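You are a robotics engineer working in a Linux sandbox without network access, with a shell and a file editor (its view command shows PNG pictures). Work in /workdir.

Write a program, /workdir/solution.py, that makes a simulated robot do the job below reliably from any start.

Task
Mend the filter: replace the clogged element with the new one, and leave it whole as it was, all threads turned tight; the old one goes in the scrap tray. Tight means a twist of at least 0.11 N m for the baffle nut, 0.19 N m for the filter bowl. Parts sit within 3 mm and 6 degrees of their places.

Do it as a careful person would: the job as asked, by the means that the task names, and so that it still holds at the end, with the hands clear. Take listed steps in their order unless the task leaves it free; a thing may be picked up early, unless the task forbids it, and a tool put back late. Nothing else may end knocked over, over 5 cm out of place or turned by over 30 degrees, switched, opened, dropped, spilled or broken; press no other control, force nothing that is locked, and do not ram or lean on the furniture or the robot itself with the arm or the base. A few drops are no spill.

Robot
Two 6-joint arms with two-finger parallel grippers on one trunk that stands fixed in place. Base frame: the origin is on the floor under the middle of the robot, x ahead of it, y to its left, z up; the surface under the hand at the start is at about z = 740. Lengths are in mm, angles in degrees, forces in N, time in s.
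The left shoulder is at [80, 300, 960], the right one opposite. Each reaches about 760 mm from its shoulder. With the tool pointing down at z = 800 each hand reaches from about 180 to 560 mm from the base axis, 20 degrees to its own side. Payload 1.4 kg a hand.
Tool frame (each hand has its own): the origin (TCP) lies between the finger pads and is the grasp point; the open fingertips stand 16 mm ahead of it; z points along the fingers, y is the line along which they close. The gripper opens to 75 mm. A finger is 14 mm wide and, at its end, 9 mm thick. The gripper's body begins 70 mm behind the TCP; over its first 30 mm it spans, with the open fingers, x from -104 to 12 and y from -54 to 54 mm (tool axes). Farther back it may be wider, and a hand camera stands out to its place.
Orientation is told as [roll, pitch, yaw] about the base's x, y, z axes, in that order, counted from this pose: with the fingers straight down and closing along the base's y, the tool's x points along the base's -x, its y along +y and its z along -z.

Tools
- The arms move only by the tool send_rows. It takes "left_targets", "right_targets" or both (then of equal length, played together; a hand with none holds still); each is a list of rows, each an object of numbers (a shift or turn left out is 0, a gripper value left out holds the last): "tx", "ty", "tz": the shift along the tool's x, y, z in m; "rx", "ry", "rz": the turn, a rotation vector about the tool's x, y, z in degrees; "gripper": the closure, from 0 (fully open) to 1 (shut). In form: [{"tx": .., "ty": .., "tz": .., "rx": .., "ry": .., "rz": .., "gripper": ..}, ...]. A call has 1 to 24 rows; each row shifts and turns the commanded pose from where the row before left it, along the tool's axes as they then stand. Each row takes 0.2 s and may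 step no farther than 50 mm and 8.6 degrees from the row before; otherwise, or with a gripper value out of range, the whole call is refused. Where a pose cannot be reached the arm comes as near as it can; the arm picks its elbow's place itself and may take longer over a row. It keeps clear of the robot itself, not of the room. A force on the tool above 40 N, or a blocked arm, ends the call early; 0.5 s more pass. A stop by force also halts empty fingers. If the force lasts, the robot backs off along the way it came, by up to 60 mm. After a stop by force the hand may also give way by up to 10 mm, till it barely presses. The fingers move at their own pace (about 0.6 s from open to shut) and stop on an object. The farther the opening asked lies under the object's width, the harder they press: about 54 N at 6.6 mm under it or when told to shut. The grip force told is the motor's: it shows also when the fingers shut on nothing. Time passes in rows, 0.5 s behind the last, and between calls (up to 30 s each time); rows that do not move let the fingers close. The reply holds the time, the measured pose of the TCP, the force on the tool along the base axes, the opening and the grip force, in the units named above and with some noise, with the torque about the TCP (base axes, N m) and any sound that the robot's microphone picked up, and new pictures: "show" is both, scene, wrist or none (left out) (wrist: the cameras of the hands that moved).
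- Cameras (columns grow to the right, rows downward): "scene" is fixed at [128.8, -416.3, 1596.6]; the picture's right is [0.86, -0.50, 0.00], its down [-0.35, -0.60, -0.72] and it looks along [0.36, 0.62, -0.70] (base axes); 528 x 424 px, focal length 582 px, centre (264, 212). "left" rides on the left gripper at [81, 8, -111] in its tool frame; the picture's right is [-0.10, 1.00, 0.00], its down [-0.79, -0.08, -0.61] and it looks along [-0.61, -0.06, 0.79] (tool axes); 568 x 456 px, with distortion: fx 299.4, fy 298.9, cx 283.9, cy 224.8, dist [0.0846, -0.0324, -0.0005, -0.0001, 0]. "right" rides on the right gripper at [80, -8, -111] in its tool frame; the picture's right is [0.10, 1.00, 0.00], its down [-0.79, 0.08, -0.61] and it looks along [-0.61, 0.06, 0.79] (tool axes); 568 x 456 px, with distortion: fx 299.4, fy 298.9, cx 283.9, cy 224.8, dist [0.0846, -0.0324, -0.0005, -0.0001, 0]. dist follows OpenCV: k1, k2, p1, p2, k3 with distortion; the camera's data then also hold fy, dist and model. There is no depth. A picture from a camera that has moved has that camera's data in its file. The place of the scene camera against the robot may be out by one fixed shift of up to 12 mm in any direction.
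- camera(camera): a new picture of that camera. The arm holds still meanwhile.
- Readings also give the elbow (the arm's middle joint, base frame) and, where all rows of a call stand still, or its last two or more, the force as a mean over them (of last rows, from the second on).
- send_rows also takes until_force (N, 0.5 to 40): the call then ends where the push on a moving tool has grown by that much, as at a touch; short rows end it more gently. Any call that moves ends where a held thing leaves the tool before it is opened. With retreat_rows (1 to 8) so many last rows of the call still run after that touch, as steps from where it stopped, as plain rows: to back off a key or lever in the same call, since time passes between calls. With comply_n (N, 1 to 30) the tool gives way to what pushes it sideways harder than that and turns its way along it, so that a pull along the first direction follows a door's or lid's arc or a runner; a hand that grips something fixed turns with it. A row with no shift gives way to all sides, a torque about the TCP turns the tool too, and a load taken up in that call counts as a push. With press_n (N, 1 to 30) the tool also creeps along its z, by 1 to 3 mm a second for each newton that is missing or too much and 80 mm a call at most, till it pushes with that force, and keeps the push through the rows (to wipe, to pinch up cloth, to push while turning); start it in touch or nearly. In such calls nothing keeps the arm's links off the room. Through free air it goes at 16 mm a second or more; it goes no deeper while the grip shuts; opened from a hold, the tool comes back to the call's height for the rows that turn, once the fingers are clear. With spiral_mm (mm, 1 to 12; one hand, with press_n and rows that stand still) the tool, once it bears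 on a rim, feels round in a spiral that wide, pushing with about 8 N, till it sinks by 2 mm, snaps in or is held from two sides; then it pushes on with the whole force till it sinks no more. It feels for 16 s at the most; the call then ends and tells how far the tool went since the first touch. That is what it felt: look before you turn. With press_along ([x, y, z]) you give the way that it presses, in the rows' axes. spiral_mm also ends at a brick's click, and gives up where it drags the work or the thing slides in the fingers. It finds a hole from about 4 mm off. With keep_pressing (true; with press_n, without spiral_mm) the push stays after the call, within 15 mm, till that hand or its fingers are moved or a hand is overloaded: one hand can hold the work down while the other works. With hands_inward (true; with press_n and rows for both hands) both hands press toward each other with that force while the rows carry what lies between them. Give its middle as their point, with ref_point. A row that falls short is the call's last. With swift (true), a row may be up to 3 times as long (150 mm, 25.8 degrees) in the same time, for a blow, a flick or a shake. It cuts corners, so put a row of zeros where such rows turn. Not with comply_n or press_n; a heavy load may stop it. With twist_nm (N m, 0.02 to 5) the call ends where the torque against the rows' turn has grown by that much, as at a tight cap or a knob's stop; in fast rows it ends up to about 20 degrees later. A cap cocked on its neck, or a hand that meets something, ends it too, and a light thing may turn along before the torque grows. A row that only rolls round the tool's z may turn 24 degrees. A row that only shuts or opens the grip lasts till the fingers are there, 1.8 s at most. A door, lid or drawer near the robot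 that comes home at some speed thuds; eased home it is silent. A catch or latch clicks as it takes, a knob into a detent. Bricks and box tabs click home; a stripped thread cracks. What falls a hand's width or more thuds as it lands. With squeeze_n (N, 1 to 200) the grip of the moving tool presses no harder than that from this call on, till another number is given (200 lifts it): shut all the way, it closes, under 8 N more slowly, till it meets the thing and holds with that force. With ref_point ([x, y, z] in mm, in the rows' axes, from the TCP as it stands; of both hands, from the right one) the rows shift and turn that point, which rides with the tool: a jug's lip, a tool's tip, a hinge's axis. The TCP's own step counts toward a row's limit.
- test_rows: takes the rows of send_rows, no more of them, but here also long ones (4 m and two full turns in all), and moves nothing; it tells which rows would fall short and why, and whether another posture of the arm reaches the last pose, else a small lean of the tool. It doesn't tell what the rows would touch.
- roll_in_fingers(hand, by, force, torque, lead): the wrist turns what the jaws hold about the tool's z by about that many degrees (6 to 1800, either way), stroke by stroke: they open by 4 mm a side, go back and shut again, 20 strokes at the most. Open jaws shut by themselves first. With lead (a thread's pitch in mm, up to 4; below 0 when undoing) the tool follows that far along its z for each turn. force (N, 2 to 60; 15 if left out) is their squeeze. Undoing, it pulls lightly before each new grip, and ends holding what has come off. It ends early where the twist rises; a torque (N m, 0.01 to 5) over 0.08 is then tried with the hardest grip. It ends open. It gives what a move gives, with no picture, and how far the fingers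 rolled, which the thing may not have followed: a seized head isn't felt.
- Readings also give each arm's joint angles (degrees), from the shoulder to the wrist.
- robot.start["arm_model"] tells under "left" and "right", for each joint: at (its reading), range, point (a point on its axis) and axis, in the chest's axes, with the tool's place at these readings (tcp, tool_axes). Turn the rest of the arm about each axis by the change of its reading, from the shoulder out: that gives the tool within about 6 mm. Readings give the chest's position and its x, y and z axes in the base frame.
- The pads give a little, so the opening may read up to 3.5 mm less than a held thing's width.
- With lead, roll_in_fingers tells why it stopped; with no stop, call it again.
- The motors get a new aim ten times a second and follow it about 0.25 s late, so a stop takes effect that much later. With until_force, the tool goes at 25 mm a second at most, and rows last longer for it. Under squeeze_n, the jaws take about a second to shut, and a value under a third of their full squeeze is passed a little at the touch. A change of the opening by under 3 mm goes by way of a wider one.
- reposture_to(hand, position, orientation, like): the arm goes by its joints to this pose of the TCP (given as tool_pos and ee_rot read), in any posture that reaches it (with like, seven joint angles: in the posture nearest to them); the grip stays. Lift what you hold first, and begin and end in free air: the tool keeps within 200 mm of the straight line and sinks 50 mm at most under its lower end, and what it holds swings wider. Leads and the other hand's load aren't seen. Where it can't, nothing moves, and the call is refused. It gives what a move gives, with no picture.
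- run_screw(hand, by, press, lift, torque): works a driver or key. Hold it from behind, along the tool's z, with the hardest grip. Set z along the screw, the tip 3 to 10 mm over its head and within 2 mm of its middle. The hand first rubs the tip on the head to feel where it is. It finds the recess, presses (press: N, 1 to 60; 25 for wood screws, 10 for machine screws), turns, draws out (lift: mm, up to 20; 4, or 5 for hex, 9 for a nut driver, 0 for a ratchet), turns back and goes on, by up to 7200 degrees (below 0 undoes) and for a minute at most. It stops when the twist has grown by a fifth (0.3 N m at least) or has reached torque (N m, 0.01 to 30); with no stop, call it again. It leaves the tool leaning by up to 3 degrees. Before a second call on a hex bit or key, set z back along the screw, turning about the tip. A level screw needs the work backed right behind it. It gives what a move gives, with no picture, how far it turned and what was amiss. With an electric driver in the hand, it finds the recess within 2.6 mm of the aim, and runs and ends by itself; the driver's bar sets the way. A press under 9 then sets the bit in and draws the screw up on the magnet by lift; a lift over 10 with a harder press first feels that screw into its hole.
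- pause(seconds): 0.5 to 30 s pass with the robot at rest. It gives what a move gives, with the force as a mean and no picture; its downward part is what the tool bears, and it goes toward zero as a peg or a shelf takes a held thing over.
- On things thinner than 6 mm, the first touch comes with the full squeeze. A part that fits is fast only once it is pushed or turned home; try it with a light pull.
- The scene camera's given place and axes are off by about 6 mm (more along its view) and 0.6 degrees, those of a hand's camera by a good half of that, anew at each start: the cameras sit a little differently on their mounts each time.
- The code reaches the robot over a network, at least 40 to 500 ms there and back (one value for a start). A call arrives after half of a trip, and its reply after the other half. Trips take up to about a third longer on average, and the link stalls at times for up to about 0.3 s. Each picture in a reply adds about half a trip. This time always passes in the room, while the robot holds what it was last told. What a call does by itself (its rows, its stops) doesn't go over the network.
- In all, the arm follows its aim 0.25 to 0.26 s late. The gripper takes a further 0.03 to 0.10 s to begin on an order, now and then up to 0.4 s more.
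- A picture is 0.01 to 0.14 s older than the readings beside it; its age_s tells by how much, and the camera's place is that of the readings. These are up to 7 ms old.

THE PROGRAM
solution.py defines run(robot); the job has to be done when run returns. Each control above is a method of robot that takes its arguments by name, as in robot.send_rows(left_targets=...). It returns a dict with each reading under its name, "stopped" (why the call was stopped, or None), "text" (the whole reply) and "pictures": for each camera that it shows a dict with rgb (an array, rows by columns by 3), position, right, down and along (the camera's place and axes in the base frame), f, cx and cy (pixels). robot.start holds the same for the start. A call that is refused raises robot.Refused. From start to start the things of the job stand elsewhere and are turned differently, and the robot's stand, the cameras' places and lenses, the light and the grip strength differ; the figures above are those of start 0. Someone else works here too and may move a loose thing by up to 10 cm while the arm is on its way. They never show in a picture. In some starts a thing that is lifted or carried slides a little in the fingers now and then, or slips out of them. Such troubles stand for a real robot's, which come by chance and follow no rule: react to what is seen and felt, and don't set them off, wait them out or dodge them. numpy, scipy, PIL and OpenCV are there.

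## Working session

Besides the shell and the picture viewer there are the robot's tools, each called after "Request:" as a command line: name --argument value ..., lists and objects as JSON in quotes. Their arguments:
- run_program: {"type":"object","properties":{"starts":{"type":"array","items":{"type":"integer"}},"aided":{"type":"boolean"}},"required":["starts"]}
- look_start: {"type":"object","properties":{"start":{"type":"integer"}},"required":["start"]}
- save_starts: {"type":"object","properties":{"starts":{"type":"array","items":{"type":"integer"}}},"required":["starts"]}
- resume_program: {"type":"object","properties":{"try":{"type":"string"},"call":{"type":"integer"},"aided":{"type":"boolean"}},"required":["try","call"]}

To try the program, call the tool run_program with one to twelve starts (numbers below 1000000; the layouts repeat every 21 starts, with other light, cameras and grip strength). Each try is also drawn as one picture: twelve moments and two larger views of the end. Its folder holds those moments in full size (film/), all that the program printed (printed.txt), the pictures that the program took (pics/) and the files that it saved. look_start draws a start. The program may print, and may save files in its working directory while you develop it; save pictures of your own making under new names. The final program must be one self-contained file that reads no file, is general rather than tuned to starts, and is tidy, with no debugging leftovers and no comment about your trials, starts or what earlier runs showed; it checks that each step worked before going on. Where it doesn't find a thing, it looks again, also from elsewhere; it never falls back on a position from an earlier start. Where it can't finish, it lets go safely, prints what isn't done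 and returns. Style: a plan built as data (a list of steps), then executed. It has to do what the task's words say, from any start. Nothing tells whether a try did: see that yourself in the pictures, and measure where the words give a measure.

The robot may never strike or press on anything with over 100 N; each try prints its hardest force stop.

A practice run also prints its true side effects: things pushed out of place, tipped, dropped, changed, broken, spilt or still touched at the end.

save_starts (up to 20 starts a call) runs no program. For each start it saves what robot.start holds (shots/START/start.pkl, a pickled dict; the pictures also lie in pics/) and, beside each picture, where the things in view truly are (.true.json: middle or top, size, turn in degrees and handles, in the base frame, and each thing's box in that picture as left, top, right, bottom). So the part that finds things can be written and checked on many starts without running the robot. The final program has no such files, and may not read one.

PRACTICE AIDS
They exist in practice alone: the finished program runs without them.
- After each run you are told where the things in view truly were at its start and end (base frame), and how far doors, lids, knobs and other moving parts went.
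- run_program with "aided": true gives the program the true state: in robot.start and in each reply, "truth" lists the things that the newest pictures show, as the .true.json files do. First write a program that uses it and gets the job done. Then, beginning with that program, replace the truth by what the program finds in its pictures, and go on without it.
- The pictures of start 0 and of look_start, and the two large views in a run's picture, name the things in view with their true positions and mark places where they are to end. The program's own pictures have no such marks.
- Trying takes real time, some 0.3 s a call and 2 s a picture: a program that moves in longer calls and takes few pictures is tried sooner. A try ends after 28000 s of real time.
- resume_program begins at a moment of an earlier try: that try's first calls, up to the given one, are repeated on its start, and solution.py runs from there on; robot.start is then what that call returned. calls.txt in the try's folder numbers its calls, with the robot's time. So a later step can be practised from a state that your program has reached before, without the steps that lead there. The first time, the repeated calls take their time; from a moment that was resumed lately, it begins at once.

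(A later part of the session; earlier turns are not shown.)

Request:
run_program --starts '[0,1,3,5,6,7,9,12,13,16,17,18]' --aided true

```text
start 0: the program ran to its end; ended at 929 s after 413 calls; force stops 0; side effects: filter bowl was dropped, not set down; picture: runs/053_start0/film.png
truly, at the start (base frame, mm): element middle [517.0, 20.0, 756.0], turned -23.0 degrees; baffle nut middle [498.0, 120.0, 842.0], turned -90.0 degrees; filter bowl middle [498.0, 120.0, 844.0], turned -90.0 degrees; clogged element middle [498.0, 120.0, 820.0], turned -90.0 degrees; scrap tray top [528.0, 320.0, 744.0], turned -90.0 degrees; scrap tray middle [528.0, 320.0, 757.0], turned -90.0 degrees; feed cylinder middle [498.0, -533.0, 754.0], turned -90.0 degrees; leaflet middle [718.0, 111.0, 873.0], turned -91.0 degrees; light sensor middle [652.0, -555.0, 761.0], turned -90.0 degrees; pusher middle [588.0, -597.0, 752.0], turned -90.0 degrees
truly, at the end (base frame, mm): element middle [517.0, 20.0, 756.0], turned -23.0 degrees; baffle nut middle [498.0, 120.0, 842.0], turned -90.0 degrees; filter bowl middle [403.0, 209.0, 786.0], turned 130.0 degrees; clogged element middle [498.0, 120.0, 820.0], turned -90.0 degrees; scrap tray top [528.0, 320.0, 744.0], turned -90.0 degrees; scrap tray middle [528.0, 320.0, 757.0], turned -90.0 degrees; leaflet middle [718.0, 111.0, 873.0], turned -91.0 degrees; feed cylinder middle [498.0, -533.0, 754.0], turned -90.0 degrees
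The throw speed 8 lean 22 from [406.  17.] -> ([409.0, 45.0, 786.0], 0, 28)
The throw speed 30 lean 15 from [399.   9.] -> ([464.0, 45.0, 768.0], 87, 74)
Trouble at 'fetch': the bowl doesn't stand where it was put.
The throw speed 8 lean 11 from [404. 239.] -> ([396.0, 242.0, 786.0], 0, 8)
The throw speed 30 lean 23 from [413. 228.] -> ([451.0, 206.0, 789.0], 8, 44)
The throw speed 8 lean 19 from [409. 233.] -> ([398.0, 236.0, 786.0], 0, 12)
The throw speed 30 lean 13 from [416. 224.] -> ([418.0, 124.0, 765.0], 94, 100)
Trouble at 'fetch': the bowl doesn't stand where it was put.
The throw speed 8 lean 17 from [409. 233.] -> ([392.0, 234.0, 786.0], 0, 17)
The throw speed 30 lean 13 from [422. 216.] -> ([430.0, 200.0, 786.0], 0, 18)
The throw speed 8 lean 24 from [419. 220.] -> ([408.0, 203.0, 786.0], 0, 20)
Trouble at 'fetch': the bowl has been moved.
The throw speed 30 lean 11 from [414. 227.] -> ([374.0, 148.0, 765.0], 94, 88)
The throw speed 8 lean 11 from [408. 234.] -> ([404.0, 309.0, 765.0], 94, 75)
The throw speed 30 lean 18 from [408. 234.] -> ([403.0, 209.0, 786.0], 0, 26)

start 1: the program ran to its end; ended at 524 s after 216 calls; force stops 0; side effects: filter bowl was dropped, not set down; picture: runs/053_start1/film.png
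truly, at the start (base frame, mm): element middle [461.0, 63.0, 756.0], turned -168.0 degrees; baffle nut middle [437.0, -55.0, 842.0], turned -135.0 degrees; filter bowl middle [437.0, -55.0, 844.0], turned -135.0 degrees; clogged element middle [437.0, -55.0, 820.0], turned -135.0 degrees; scrap tray top [600.0, 65.0, 744.0], turned -135.0 degrees; leaflet middle [625.0, -158.0, 873.0], turned -133.0 degrees; scrap tray middle [600.0, 65.0, 757.0], turned -135.0 degrees
truly, at the end (base frame, mm): element middle [526.0, 23.0, 752.0], turned 45.0 degrees; baffle nut middle [437.0, -55.0, 842.0], turned -135.0 degrees; filter bowl middle [477.0, 19.0, 765.0], turned -91.0 degrees; clogged element middle [437.0, -55.0, 820.0], turned -135.0 degrees; scrap tray top [601.0, 64.0, 744.0], turned -134.0 degrees; scrap tray middle [601.0, 64.0, 757.0], turned -134.0 degrees; leaflet middle [625.0, -158.0, 873.0], turned -133.0 degrees
The throw speed 30 lean 21 from [ 366. -178.] -> ([368.0, -220.0, 765.0], 94, 42)
The throw speed 8 lean 24 from [487.  68.] -> ([516.0, 251.0, 765.0], 94, 186)
Trouble at 'fetch': the bowl doesn't stand where it was put.
The throw speed 30 lean 13 from [483.  57.] -> ([467.0, 129.0, 765.0], 94, 74)
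Trouble at 'fetch': the bowl doesn't stand where it was put.
The throw speed 8 lean 10 from [487.  67.] -> ([477.0, 19.0, 765.0], 94, 49)
Trouble at 'fetch': no hand can get at the bowl.
Trouble at 'fetch': no hand can get at the bowl.
Trouble at 'fetch': no hand can get at the bowl.

start 3: the program ran to its end; ended at 921 s after 432 calls; force stops 0; side effects: filter bowl was dropped, not set down; picture: runs/053_start3/film.png
truly, at the start (base frame, mm): element middle [283.0, -1.0, 756.0], turned -79.0 degrees; baffle nut middle [437.0, -55.0, 842.0], turned -135.0 degrees; filter bowl middle [437.0, -55.0, 844.0], turned -135.0 degrees; scrap tray top [600.0, 65.0, 744.0], turned -135.0 degrees; leaflet middle [600.0, -344.0, 873.0], turned -143.0 degrees; scrap tray middle [600.0, 65.0, 757.0], turned -135.0 degrees
truly, at the end (base frame, mm): element middle [283.0, -1.0, 756.0], turned -79.0 degrees; baffle nut middle [437.0, -55.0, 842.0], turned -135.0 degrees; filter bowl middle [336.0, -199.0, 765.0], turned -149.0 degrees; clogged element middle [437.0, -55.0, 820.0], turned -135.0 degrees; scrap tray top [601.0, 64.0, 744.0], turned -134.0 degrees; leaflet middle [600.0, -344.0, 873.0], turned -143.0 degrees; scrap tray middle [601.0, 64.0, 757.0], turned -134.0 degrees
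The throw speed 8 lean 8 from [463.  77.] -> ([461.0, 76.0, 786.0], 0, 2)
The throw speed 8 lean 10 from [452.  86.] -> ([381.0, 41.0, 765.0], 94, 84)
Trouble at 'fetch': the bowl doesn't stand where it was put.
Trouble at 'fetch': the bowl doesn't stand where it was put.
The throw speed 30 lean 14 from [439.  79.] -> ([451.0, 46.0, 786.0], 0, 35)
Trouble at 'fetch': the bowl has been moved.
The throw speed 8 lean 17 from [439.  80.] -> ([449.0, 70.0, 786.0], 0, 14)
The throw speed 8 lean 20 from [439.  76.] -> ([444.0, 61.0, 786.0], 0, 16)
The throw speed 30 lean 21 from [439.  84.] -> ([437.0, 44.0, 786.0], 0, 40)
The throw speed 8 lean 10 from [440.  90.] -> ([463.0, 158.0, 765.0], 94, 71)
The throw speed 30 lean 13 from [440.  89.] -> ([439.0, 79.0, 786.0], 0, 10)
The throw speed 8 lean 13 from [440.  97.] -> ([445.0, 102.0, 786.0], 0, 7)
The throw speed 30 lean 22 from [439.  85.] -> ([404.0, 36.0, 765.0], 94, 61)
Trouble at 'fetch': the bowl doesn't stand where it was put.
Trouble at 'fetch': the bowl doesn't stand where it was put.
Trouble at 'fetch': the bowl doesn't stand where it was put.

start 5: the program ran to its end; ended at 1086 s after 493 calls; force stops 0; side effects: filter bowl was dropped, not set down; picture: runs/053_start5/film.png
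truly, at the start (base frame, mm): element middle [533.0, -249.0, 756.0], turned -97.0 degrees; baffle nut middle [498.0, 20.0, 842.0], turned -90.0 degrees; filter bowl middle [498.0, 20.0, 844.0], turned -90.0 degrees; clogged element middle [498.0, 20.0, 820.0], turned -90.0 degrees; scrap tray top [528.0, 220.0, 744.0], turned -90.0 degrees; scrap tray middle [528.0, 220.0, 757.0], turned -90.0 degrees; feed cylinder middle [498.0, -633.0, 754.0], turned -90.0 degrees; light sensor middle [652.0, -590.0, 761.0], turned -90.0 degrees; light sensor middle [652.0, -655.0, 761.0], turned -90.0 degrees
truly, at the end (base frame, mm): element middle [533.0, -249.0, 756.0], turned -97.0 degrees; baffle nut middle [498.0, 20.0, 842.0], turned -90.0 degrees; filter bowl middle [450.0, -84.0, 765.0], turned 148.0 degrees; clogged element middle [498.0, 20.0, 820.0], turned -90.0 degrees; scrap tray top [528.0, 220.0, 744.0], turned -90.0 degrees; scrap tray middle [528.0, 220.0, 757.0], turned -90.0 degrees; leaflet middle [795.0, -73.0, 873.0], turned -92.0 degrees
The throw speed 8 lean 24 from [425. 138.] -> ([443.0, 121.0, 786.0], 0, 24)
The throw speed 30 lean 25 from [432. 128.] -> ([456.0, 103.0, 789.0], 9, 35)
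The throw speed 8 lean 12 from [421. 143.] -> ([409.0, 136.0, 786.0], 0, 14)
The throw speed 30 lean 9 from [407. 142.] -> ([423.0, 117.0, 786.0], 0, 30)
The throw speed 8 lean 17 from [418. 129.] -> ([418.0, 115.0, 786.0], 0, 14)
The throw failed the left arm stopped: stopped in row 10 (left hand): the held thing left the tool; the commanded pose is now the measured one
Trouble at 'fetch': the bowl doesn't stand where it was put.
The throw speed 8 lean 18 from [406. 133.] -> ([433.0, 115.0, 786.0], 0, 33)
The throw speed 30 lean 10 from [412. 127.] -> ([363.0, 165.0, 765.0], 94, 62)
Trouble at 'fetch': the left arm stopped: stopped in row 9 (left hand): the held thing left the tool; the commanded pose is now the measured one.
Trouble at 'fetch': the left arm stopped: stopped in row 14 (left hand): the held thing left the tool; the commanded pose is now the measured one.
The throw speed 8 lean 20 from [411. 128.] -> ([384.0, 179.0, 765.0], 94, 57)
Trouble at 'fetch': the left arm stopped: stopped in row 15 (left hand): the held thing left the tool; the commanded pose is now the measured one.
The throw speed 30 lean 21 from [397. 142.] -> ([419.0, 120.0, 786.0], 0, 31)
The throw speed 8 lean 24 from [412. 126.] -> ([330.0, 32.0, 765.0], 94, 125)
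Trouble at 'fetch': the bowl doesn't stand where it was put.
Trouble at 'fetch': the bowl doesn't stand where it was put.
Trouble at 'fetch': the bowl doesn't stand where it was put.

start 6: the program ran to its end; ended at 448 s after 166 calls; force stops 0; side effects: none; picture: runs/053_start6/film.png
truly, at the start (base frame, mm): element middle [401.0, -158.0, 756.0], turned 10.0 degrees; baffle nut middle [437.0, -55.0, 842.0], turned -135.0 degrees; filter bowl middle [437.0, -55.0, 844.0], turned -135.0 degrees; clogged element middle [437.0, -55.0, 820.0], turned -135.0 degrees; scrap tray top [600.0, 65.0, 744.0], turned -135.0 degrees; leaflet middle [566.0, -350.0, 873.0], turned -134.0 degrees; scrap tray middle [600.0, 65.0, 757.0], turned -135.0 degrees; light sensor middle [115.0, -595.0, 761.0], turned -135.0 degrees
truly, at the end (base frame, mm): element middle [401.0, -158.0, 756.0], turned 10.0 degrees; baffle nut middle [437.0, -55.0, 842.0], turned -135.0 degrees; filter bowl middle [440.0, 73.0, 765.0], turned -29.0 degrees; clogged element middle [437.0, -55.0, 820.0], turned -135.0 degrees; scrap tray top [602.0, 63.0, 744.0], turned -133.0 degrees; scrap tray middle [602.0, 63.0, 757.0], turned -133.0 degrees; light sensor middle [115.0, -595.0, 761.0], turned -135.0 degrees; leaflet middle [566.0, -350.0, 873.0], turned -134.0 degrees; feed cylinder middle [-24.0, -517.0, 754.0], turned -135.0 degrees; light sensor middle [69.0, -641.0, 761.0], turned -135.0 degrees; pusher middle [-6.0, -626.0, 752.0], turned -135.0 degrees
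The throw speed 8 lean 17 from [455.  76.] -> ([437.0, 90.0, 786.0], 0, 23)
The throw speed 30 lean 20 from [445.  71.] -> ([466.0, 97.0, 765.0], 94, 33)
Trouble at 'fetch': the bowl doesn't stand where it was put.
Trouble at 'fetch': the bowl doesn't stand where it was put.
Trouble at 'fetch': the bowl doesn't stand where it was put.

start 7: the program ran to its end; ended at 665 s after 287 calls; force stops 0; side effects: filter bowl was dropped, not set down; picture: runs/053_start7/film.png
truly, at the start (base frame, mm): element middle [448.0, -176.0, 756.0], turned -10.0 degrees; baffle nut middle [498.0, 70.0, 842.0], turned -90.0 degrees; filter bowl middle [498.0, 70.0, 844.0], turned -90.0 degrees; clogged element middle [498.0, 70.0, 820.0], turned -90.0 degrees; scrap tray top [528.0, 270.0, 744.0], turned -90.0 degrees; scrap tray middle [528.0, 270.0, 757.0], turned -90.0 degrees; feed cylinder middle [498.0, -583.0, 754.0], turned -90.0 degrees; light sensor middle [652.0, -605.0, 761.0], turned -90.0 degrees; pusher middle [588.0, -647.0, 752.0], turned -90.0 degrees
truly, at the end (base frame, mm): element middle [448.0, -176.0, 756.0], turned -10.0 degrees; baffle nut middle [498.0, 70.0, 842.0], turned -90.0 degrees; filter bowl middle [404.0, -87.0, 765.0], turned -138.0 degrees; clogged element middle [498.0, 70.0, 820.0], turned -90.0 degrees; scrap tray top [528.0, 270.0, 744.0], turned -90.0 degrees; scrap tray middle [528.0, 270.0, 757.0], turned -90.0 degrees; leaflet middle [811.0, 15.0, 873.0], turned -102.0 degrees
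The throw speed 8 lean 18 from [414. -20.] -> ([411.0, 1.0, 786.0], 0, 21)
The throw speed 30 lean 17 from [412. -21.] -> ([432.0, 4.0, 786.0], 0, 32)
The throw speed 8 lean 16 from [402. -32.] -> ([397.0, -14.0, 786.0], 0, 18)
The throw speed 30 lean 22 from [393. -41.] -> ([414.0, -29.0, 786.0], 0, 24)
The throw speed 8 lean 19 from [395. -40.] -> ([382.0, -26.0, 786.0], 0, 19)
The throw failed the left arm stopped: stopped in row 8 (left hand): the held thing left the tool; the commanded pose is now the measured one
The throw speed 8 lean 15 from [414. -19.] -> ([493.0, -30.0, 765.0], 94, 80)
Trouble at 'fetch': the bowl doesn't stand where it was put.
Trouble at 'fetch': the bowl doesn't stand where it was put.
Trouble at 'fetch': the bowl doesn't stand where it was put.

start 9: the program ran to its end; ended at 176 s after 68 calls; force stops 0; side effects: filter bowl on the floor; picture: runs/053_start9/film.png
truly, at the start (base frame, mm): element middle [369.0, -175.0, 756.0], turned -159.0 degrees; baffle nut middle [437.0, -55.0, 842.0], turned -135.0 degrees; filter bowl middle [437.0, -55.0, 844.0], turned -135.0 degrees; clogged element middle [437.0, -55.0, 820.0], turned -135.0 degrees; scrap tray top [600.0, 65.0, 744.0], turned -135.0 degrees; scrap tray middle [600.0, 65.0, 757.0], turned -135.0 degrees; leaflet middle [714.0, -178.0, 873.0], turned -129.0 degrees
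truly, at the end (base frame, mm): element middle [369.0, -175.0, 756.0], turned -159.0 degrees; baffle nut middle [437.0, -55.0, 842.0], turned -135.0 degrees; clogged element middle [437.0, -55.0, 820.0], turned -135.0 degrees; scrap tray top [600.0, 65.0, 744.0], turned -135.0 degrees; scrap tray middle [600.0, 65.0, 757.0], turned -135.0 degrees; leaflet middle [714.0, -178.0, 873.0], turned -129.0 degrees
The throw speed 8 lean 12 from [463.  82.] -> ([788.0, -330.0, 53.0], 168, 525)

start 12: the program ran to its end; ended at 1047 s after 444 calls; force stops 0; side effects: filter bowl was dropped, not set down; picture: runs/053_start12/film.png
truly, at the start (base frame, mm): element middle [337.0, -112.0, 756.0], turned -57.0 degrees; baffle nut middle [437.0, -55.0, 842.0], turned -135.0 degrees; filter bowl middle [437.0, -55.0, 844.0], turned -135.0 degrees; scrap tray top [600.0, 65.0, 744.0], turned -135.0 degrees; leaflet middle [574.0, -286.0, 873.0], turned -120.0 degrees; scrap tray middle [600.0, 65.0, 757.0], turned -135.0 degrees; light sensor middle [115.0, -595.0, 761.0], turned -135.0 degrees
truly, at the end (base frame, mm): element middle [337.0, -112.0, 756.0], turned -57.0 degrees; baffle nut middle [437.0, -55.0, 842.0], turned -135.0 degrees; filter bowl middle [432.0, 77.0, 786.0], turned -111.0 degrees; clogged element middle [437.0, -55.0, 820.0], turned -135.0 degrees; scrap tray top [602.0, 63.0, 744.0], turned -134.0 degrees; scrap tray middle [602.0, 63.0, 757.0], turned -134.0 degrees; light sensor middle [115.0, -595.0, 761.0], turned -135.0 degrees; leaflet middle [574.0, -286.0, 873.0], turned -120.0 degrees; light sensor middle [69.0, -641.0, 761.0], turned -135.0 degrees
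The throw speed 30 lean 21 from [471.  94.] -> ([477.0, 72.0, 786.0], 0, 23)
The throw speed 8 lean 14 from [470.  90.] -> ([453.0, 71.0, 786.0], 0, 25)
The throw speed 30 lean 14 from [463. 104.] -> ([455.0, 62.0, 786.0], 0, 42)
The throw speed 8 lean 8 from [461.  91.] -> ([425.0, 158.0, 765.0], 94, 77)
Trouble at 'fetch': the bowl doesn't stand where it was put.
The throw speed 30 lean 25 from [449.  99.] -> ([395.0, 41.0, 765.0], 94, 79)
Trouble at 'fetch': the bowl doesn't stand where it was put.
The throw speed 8 lean 14 from [ 409. -211.] -> ([411.0, -187.0, 786.0], 0, 24)
The throw speed 30 lean 14 from [ 414. -183.] -> ([420.0, -156.0, 786.0], 0, 28)
Trouble at 'fetch': the bowl has been moved.
The throw speed 8 lean 20 from [444.  72.] -> ([457.0, 105.0, 765.0], 94, 35)
The throw speed 30 lean 17 from [444.  76.] -> ([431.0, 52.0, 786.0], 0, 27)
The throw speed 8 lean 13 from [444.  82.] -> ([425.0, 81.0, 786.0], 0, 19)
The throw speed 30 lean 19 from [444.  98.] -> ([441.0, 151.0, 765.0], 94, 54)
Trouble at 'fetch': the bowl doesn't stand where it was put.
Trouble at 'fetch': the bowl doesn't stand where it was put.
The throw speed 8 lean 22 from [444.  92.] -> ([432.0, 77.0, 786.0], 0, 19)

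start 13: the program ran to its end; ended at 490 s after 242 calls; force stops 0; side effects: filter bowl was dropped, not set down; picture: runs/053_start13/film.png
truly, at the start (base frame, mm): element middle [451.0, -237.0, 756.0], turned 166.0 degrees; baffle nut middle [498.0, 20.0, 842.0], turned -90.0 degrees; filter bowl middle [498.0, 20.0, 844.0], turned -90.0 degrees; clogged element middle [498.0, 20.0, 820.0], turned -90.0 degrees; scrap tray top [528.0, 220.0, 744.0], turned -90.0 degrees; scrap tray middle [528.0, 220.0, 757.0], turned -90.0 degrees; light sensor middle [652.0, -590.0, 761.0], turned -90.0 degrees
truly, at the end (base frame, mm): element middle [451.0, -237.0, 756.0], turned 166.0 degrees; baffle nut middle [498.0, 20.0, 842.0], turned -90.0 degrees; clogged element middle [498.0, 20.0, 820.0], turned -90.0 degrees; scrap tray top [528.0, 220.0, 744.0], turned -90.0 degrees; scrap tray middle [528.0, 220.0, 757.0], turned -90.0 degrees; leaflet middle [814.0, 62.0, 873.0], turned -85.0 degrees
The throw speed 8 lean 24 from [406. 147.] -> ([395.0, 148.0, 786.0], 0, 11)
The throw speed 8 lean 17 from [426. 120.] -> ([433.0, 109.0, 786.0], 0, 13)
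The throw speed 30 lean 24 from [420. 127.] -> ([416.0, 97.0, 786.0], 0, 31)
The throw speed 8 lean 19 from [422. 125.] -> ([395.0, 68.0, 765.0], 94, 63)
The throw speed 30 lean 16 from [413. 137.] -> ([434.0, 118.0, 786.0], 0, 29)
The throw speed 8 lean 16 from [412. 138.] -> ([408.0, 122.0, 786.0], 0, 17)
The throw speed 8 lean 19 from [414. 136.] -> ([391.0, 135.0, 786.0], 0, 23)
The throw speed 30 lean 9 from [410. 141.] -> ([424.0, 118.0, 786.0], 0, 27)
The throw speed 8 lean 10 from [411. 140.] -> ([193.0, -78.0, 71.0], 94, 308)

start 16: the program ran to its end; ended at 573 s after 257 calls; force stops 0; side effects: filter bowl on the floor; filter bowl was dropped, not set down; picture: runs/053_start16/film.png
truly, at the start (base frame, mm): element middle [509.0, -100.0, 756.0], turned 113.0 degrees; baffle nut middle [437.0, -55.0, 842.0], turned -135.0 degrees; filter bowl middle [437.0, -55.0, 844.0], turned -135.0 degrees; clogged element middle [437.0, -55.0, 820.0], turned -135.0 degrees; scrap tray top [600.0, 65.0, 744.0], turned -135.0 degrees; leaflet middle [669.0, -290.0, 873.0], turned -138.0 degrees; scrap tray middle [600.0, 65.0, 757.0], turned -135.0 degrees
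truly, at the end (base frame, mm): element middle [509.0, -100.0, 756.0], turned 113.0 degrees; baffle nut middle [437.0, -55.0, 842.0], turned -135.0 degrees; clogged element middle [437.0, -55.0, 820.0], turned -135.0 degrees; scrap tray top [606.0, 62.0, 744.0], turned -132.0 degrees; scrap tray middle [606.0, 62.0, 757.0], turned -132.0 degrees
The throw speed 8 lean 21 from [444.  89.] -> ([450.0, 99.0, 786.0], 0, 12)
The throw speed 30 lean 21 from [444.  99.] -> ([455.0, 60.0, 786.0], 0, 41)
The throw speed 8 lean 25 from [443.  84.] -> ([452.0, 72.0, 786.0], 0, 15)
The throw speed 30 lean 21 from [443.  86.] -> ([408.0, 145.0, 765.0], 94, 69)
The throw speed 8 lean 15 from [442.  69.] -> ([425.0, 69.0, 786.0], 0, 17)
The throw speed 8 lean 8 from [444.  98.] -> ([553.0, 223.0, 765.0], 94, 166)
Trouble at 'fetch': the bowl doesn't stand where it was put.
The throw speed 30 lean 16 from [444.  95.] -> ([353.0, 229.0, 25.0], 94, 162)

start 17: the program ran to its end; ended at 409 s after 169 calls; force stops 0; side effects: none; picture: runs/053_start17/film.png
truly, at the start (base frame, mm): element middle [401.0, 47.0, 756.0], turned -3.0 degrees; baffle nut middle [498.0, 70.0, 842.0], turned -90.0 degrees; filter bowl middle [498.0, 70.0, 844.0], turned -90.0 degrees; clogged element middle [498.0, 70.0, 820.0], turned -90.0 degrees; scrap tray top [528.0, 270.0, 744.0], turned -90.0 degrees; scrap tray middle [528.0, 270.0, 757.0], turned -90.0 degrees; feed cylinder middle [498.0, -583.0, 754.0], turned -90.0 degrees; light sensor middle [652.0, -540.0, 761.0], turned -90.0 degrees; light sensor middle [652.0, -605.0, 761.0], turned -90.0 degrees; pusher middle [588.0, -647.0, 752.0], turned -90.0 degrees; leaflet middle [777.0, 83.0, 873.0],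 turned -87.0 degrees
truly, at the end (base frame, mm): filter bowl middle [442.0, -135.0, 765.0], turned -151.0 degrees; scrap tray top [528.0, 270.0, 744.0], turned -90.0 degrees; scrap tray middle [528.0, 270.0, 757.0], turned -90.0 degrees; leaflet middle [777.0, 83.0, 873.0], turned -87.0 degrees
The throw speed 8 lean 24 from [426. -44.] -> ([426.0, -28.0, 786.0], 0, 16)
The throw speed 30 lean 19 from [421. -51.] -> ([542.0, -157.0, 765.0], 94, 161)
Trouble at 'fetch': the bowl doesn't stand where it was put.
Trouble at 'fetch': the bowl doesn't stand where it was put.
Trouble at 'fetch': the bowl doesn't stand where it was put.

start 18: the program ran to its end; ended at 410 s after 175 calls; force stops 0; side effects: filter bowl was dropped, not set down; picture: runs/053_start18/film.png
truly, at the start (base frame, mm): element middle [470.0, -116.0, 756.0], turned 8.0 degrees; baffle nut middle [437.0, -55.0, 842.0], turned -135.0 degrees; filter bowl middle [437.0, -55.0, 844.0], turned -135.0 degrees; scrap tray top [600.0, 65.0, 744.0], turned -135.0 degrees; leaflet middle [563.0, -318.0, 873.0], turned -134.0 degrees; scrap tray middle [600.0, 65.0, 757.0], turned -135.0 degrees; light sensor middle [115.0, -595.0, 761.0], turned -135.0 degrees
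truly, at the end (base frame, mm): element middle [476.0, -92.0, 756.0], turned 5.0 degrees; baffle nut middle [437.0, -55.0, 842.0], turned -135.0 degrees; filter bowl middle [384.0, -203.0, 765.0], turned -173.0 degrees; clogged element middle [437.0, -55.0, 820.0], turned -135.0 degrees; scrap tray top [600.0, 65.0, 744.0], turned -135.0 degrees; leaflet middle [563.0, -319.0, 873.0], turned -134.0 degrees; scrap tray middle [600.0, 65.0, 757.0], turned -135.0 degrees
The throw speed 8 lean 17 from [471.  92.] -> ([453.0, 102.0, 786.0], 0, 21)
The throw speed 30 lean 20 from [448.  81.] -> ([450.0, 49.0, 786.0], 0, 32)
The throw speed 8 lean 21 from [448.  84.] -> ([413.0, 30.0, 765.0], 94, 65)
Trouble at 'fetch': the bowl doesn't stand where it was put.
Trouble at 'fetch': the bowl has been moved.
Trouble at 'fetch': the bowl doesn't stand where it was put.
```

```bash
cd /workdir && cp dev/final_051.py solution.py; for s in 30 8; do echo "== $s"; grep -H "throw speed $s " runs/053_*/printed.txt | sed 's#runs/053_##; s#/printed.txt:The throw##'; done
```

```text
== 30
start0 speed 30 lean 15 from [399.   9.] -> ([464.0, 45.0, 768.0], 87, 74)
start0 speed 30 lean 23 from [413. 228.] -> ([451.0, 206.0, 789.0], 8, 44)
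start0 speed 30 lean 13 from [416. 224.] -> ([418.0, 124.0, 765.0], 94, 100)
start0 speed 30 lean 13 from [422. 216.] -> ([430.0, 200.0, 786.0], 0, 18)
start0 speed 30 lean 11 from [414. 227.] -> ([374.0, 148.0, 765.0], 94, 88)
start0 speed 30 lean 18 from [408. 234.] -> ([403.0, 209.0, 786.0], 0, 26)
start1 speed 30 lean 21 from [ 366. -178.] -> ([368.0, -220.0, 765.0], 94, 42)
start1 speed 30 lean 13 from [483.  57.] -> ([467.0, 129.0, 765.0], 94, 74)
start12 speed 30 lean 21 from [471.  94.] -> ([477.0, 72.0, 786.0], 0, 23)
start12 speed 30 lean 14 from [463. 104.] -> ([455.0, 62.0, 786.0], 0, 42)
start12 speed 30 lean 25 from [449.  99.] -> ([395.0, 41.0, 765.0], 94, 79)
start12 speed 30 lean 14 from [ 414. -183.] -> ([420.0, -156.0, 786.0], 0, 28)
start12 speed 30 lean 17 from [444.  76.] -> ([431.0, 52.0, 786.0], 0, 27)
start12 speed 30 lean 19 from [444.  98.] -> ([441.0, 151.0, 765.0], 94, 54)
start13 speed 30 lean 24 from [420. 127.] -> ([416.0, 97.0, 786.0], 0, 31)
start13 speed 30 lean 16 from [413. 137.] -> ([434.0, 118.0, 786.0], 0, 29)
start13 speed 30 lean 9 from [410. 141.] -> ([424.0, 118.0, 786.0], 0, 27)
start16 speed 30 lean 21 from [444.  99.] -> ([455.0, 60.0, 786.0], 0, 41)
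start16 speed 30 lean 21 from [443.  86.] -> ([408.0, 145.0, 765.0], 94, 69)
start16 speed 30 lean 16 from [444.  95.] -> ([353.0, 229.0, 25.0], 94, 162)
start17 speed 30 lean 19 from [421. -51.] -> ([542.0, -157.0, 765.0], 94, 161)
start18 speed 30 lean 20 from [448.  81.] -> ([450.0, 49.0, 786.0], 0, 32)
start3 speed 30 lean 14 from [439.  79.] -> ([451.0, 46.0, 786.0], 0, 35)
start3 speed 30 lean 21 from [439.  84.] -> ([437.0, 44.0, 786.0], 0, 40)
start3 speed 30 lean 13 from [440.  89.] -> ([439.0, 79.0, 786.0], 0, 10)
start3 speed 30 lean 22 from [439.  85.] -> ([404.0, 36.0, 765.0], 94, 61)
start5 speed 30 lean 25 from [432. 128.] -> ([456.0, 103.0, 789.0], 9, 35)
start5 speed 30 lean 9 from [407. 142.] -> ([423.0, 117.0, 786.0], 0, 30)
start5 speed 30 lean 10 from [412. 127.] -> ([363.0, 165.0, 765.0], 94, 62)
start5 speed 30 lean 21 from [397. 142.] -> ([419.0, 120.0, 786.0], 0, 31)
start6 speed 30 lean 20 from [445.  71.] -> ([466.0, 97.0, 765.0], 94, 33)
start7 speed 30 lean 17 from [412. -21.] -> ([432.0, 4.0, 786.0], 0, 32)
start7 speed 30 lean 22 from [393. -41.] -> ([414.0, -29.0, 786.0], 0, 24)
== 8
start0 speed 8 lean 22 from [406.  17.] -> ([409.0, 45.0, 786.0], 0, 28)
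start0 speed 8 lean 11 from [404. 239.] -> ([396.0, 242.0, 786.0], 0, 8)
start0 speed 8 lean 19 from [409. 233.] -> ([398.0, 236.0, 786.0], 0, 12)
start0 speed 8 lean 17 from [409. 233.] -> ([392.0, 234.0, 786.0], 0, 17)
start0 speed 8 lean 24 from [419. 220.] -> ([408.0, 203.0, 786.0], 0, 20)
start0 speed 8 lean 11 from [408. 234.] -> ([404.0, 309.0, 765.0], 94, 75)
start1 speed 8 lean 24 from [487.  68.] -> ([516.0, 251.0, 765.0], 94, 186)
start1 speed 8 lean 10 from [487.  67.] -> ([477.0, 19.0, 765.0], 94, 49)
start12 speed 8 lean 14 from [470.  90.] -> ([453.0, 71.0, 786.0], 0, 25)
start12 speed 8 lean 8 from [461.  91.] -> ([425.0, 158.0, 765.0], 94, 77)
start12 speed 8 lean 14 from [ 409. -211.] -> ([411.0, -187.0, 786.0], 0, 24)
start12 speed 8 lean 20 from [444.  72.] -> ([457.0, 105.0, 765.0], 94, 35)
start12 speed 8 lean 13 from [444.  82.] -> ([425.0, 81.0, 786.0], 0, 19)
start12 speed 8 lean 22 from [444.  92.] -> ([432.0, 77.0, 786.0], 0, 19)
start13 speed 8 lean 24 from [406. 147.] -> ([395.0, 148.0, 786.0], 0, 11)
start13 speed 8 lean 17 from [426. 120.] -> ([433.0, 109.0, 786.0], 0, 13)
start13 speed 8 lean 19 from [422. 125.] -> ([395.0, 68.0, 765.0], 94, 63)
start13 speed 8 lean 16 from [412. 138.] -> ([408.0, 122.0, 786.0], 0, 17)
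start13 speed 8 lean 19 from [414. 136.] -> ([391.0, 135.0, 786.0], 0, 23)
start13 speed 8 lean 10 from [411. 140.] -> ([193.0, -78.0, 71.0], 94, 308)
start16 speed 8 lean 21 from [444.  89.] -> ([450.0, 99.0, 786.0], 0, 12)
start16 speed 8 lean 25 from [443.  84.] -> ([452.0, 72.0, 786.0], 0, 15)
start16 speed 8 lean 15 from [442.  69.] -> ([425.0, 69.0, 786.0], 0, 17)
start16 speed 8 lean 8 from [444.  98.] -> ([553.0, 223.0, 765.0], 94, 166)
start17 speed 8 lean 24 from [426. -44.] -> ([426.0, -28.0, 786.0], 0, 16)
start18 speed 8 lean 17 from [471.  92.] -> ([453.0, 102.0, 786.0], 0, 21)
start18 speed 8 lean 21 from [448.  84.] -> ([413.0, 30.0, 765.0], 94, 65)
start3 speed 8 lean 8 from [463.  77.] -> ([461.0, 76.0, 786.0], 0, 2)
start3 speed 8 lean 10 from [452.  86.] -> ([381.0, 41.0, 765.0], 94, 84)
start3 speed 8 lean 17 from [439.  80.] -> ([449.0, 70.0, 786.0], 0, 14)
start3 speed 8 lean 20 from [439.  76.] -> ([444.0, 61.0, 786.0], 0, 16)
start3 speed 8 lean 10 from [440.  90.] -> ([463.0, 158.0, 765.0], 94, 71)
start3 speed 8 lean 13 from [440.  97.] -> ([445.0, 102.0, 786.0], 0, 7)
start5 speed 8 lean 24 from [425. 138.] -> ([443.0, 121.0, 786.0], 0, 24)
start5 speed 8 lean 12 from [421. 143.] -> ([409.0, 136.0, 786.0], 0, 14)
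start5 speed 8 lean 17 from [418. 129.] -> ([418.0, 115.0, 786.0], 0, 14)
start5 speed 8 lean 18 from [406. 133.] -> ([433.0, 115.0, 786.0], 0, 33)
start5 speed 8 lean 20 from [411. 128.] -> ([384.0, 179.0, 765.0], 94, 57)
start5 speed 8 lean 24 from [412. 126.] -> ([330.0, 32.0, 765.0], 94, 125)
start6 speed 8 lean 17 from [455.  76.] -> ([437.0, 90.0, 786.0], 0, 23)
start7 speed 8 lean 18 from [414. -20.] -> ([411.0, 1.0, 786.0], 0, 21)
start7 speed 8 lean 16 from [402. -32.] -> ([397.0, -14.0, 786.0], 0, 18)
start7 speed 8 lean 19 from [395. -40.] -> ([382.0, -26.0, 786.0], 0, 19)
start7 speed 8 lean 15 from [414. -19.] -> ([493.0, -30.0, 765.0], 94, 80)
start9 speed 8 lean 12 from [463.  82.] -> ([788.0, -330.0, 53.0], 168, 525)
```

```bash
cd /workdir; cmp solution.py dev/final_051.py && echo same; wc -l solution.py parts/*.py; ls runs | tail -15
```

```text
same
  1690 solution.py
   124 parts/dbg.py
   349 parts/p1_vision.py
   352 parts/p2_arm.py
   159 parts/p3_models.py
   194 parts/p4_bench.py
   606 parts/p5_job.py
    49 parts/p6_plan.py
  3523 total
052_start195
052_start196
052_start197
053_start0
053_start1
053_start12
053_start13
053_start16
053_start17
053_start18
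053_start3
053_start5
053_start6
053_start7
053_start9
```

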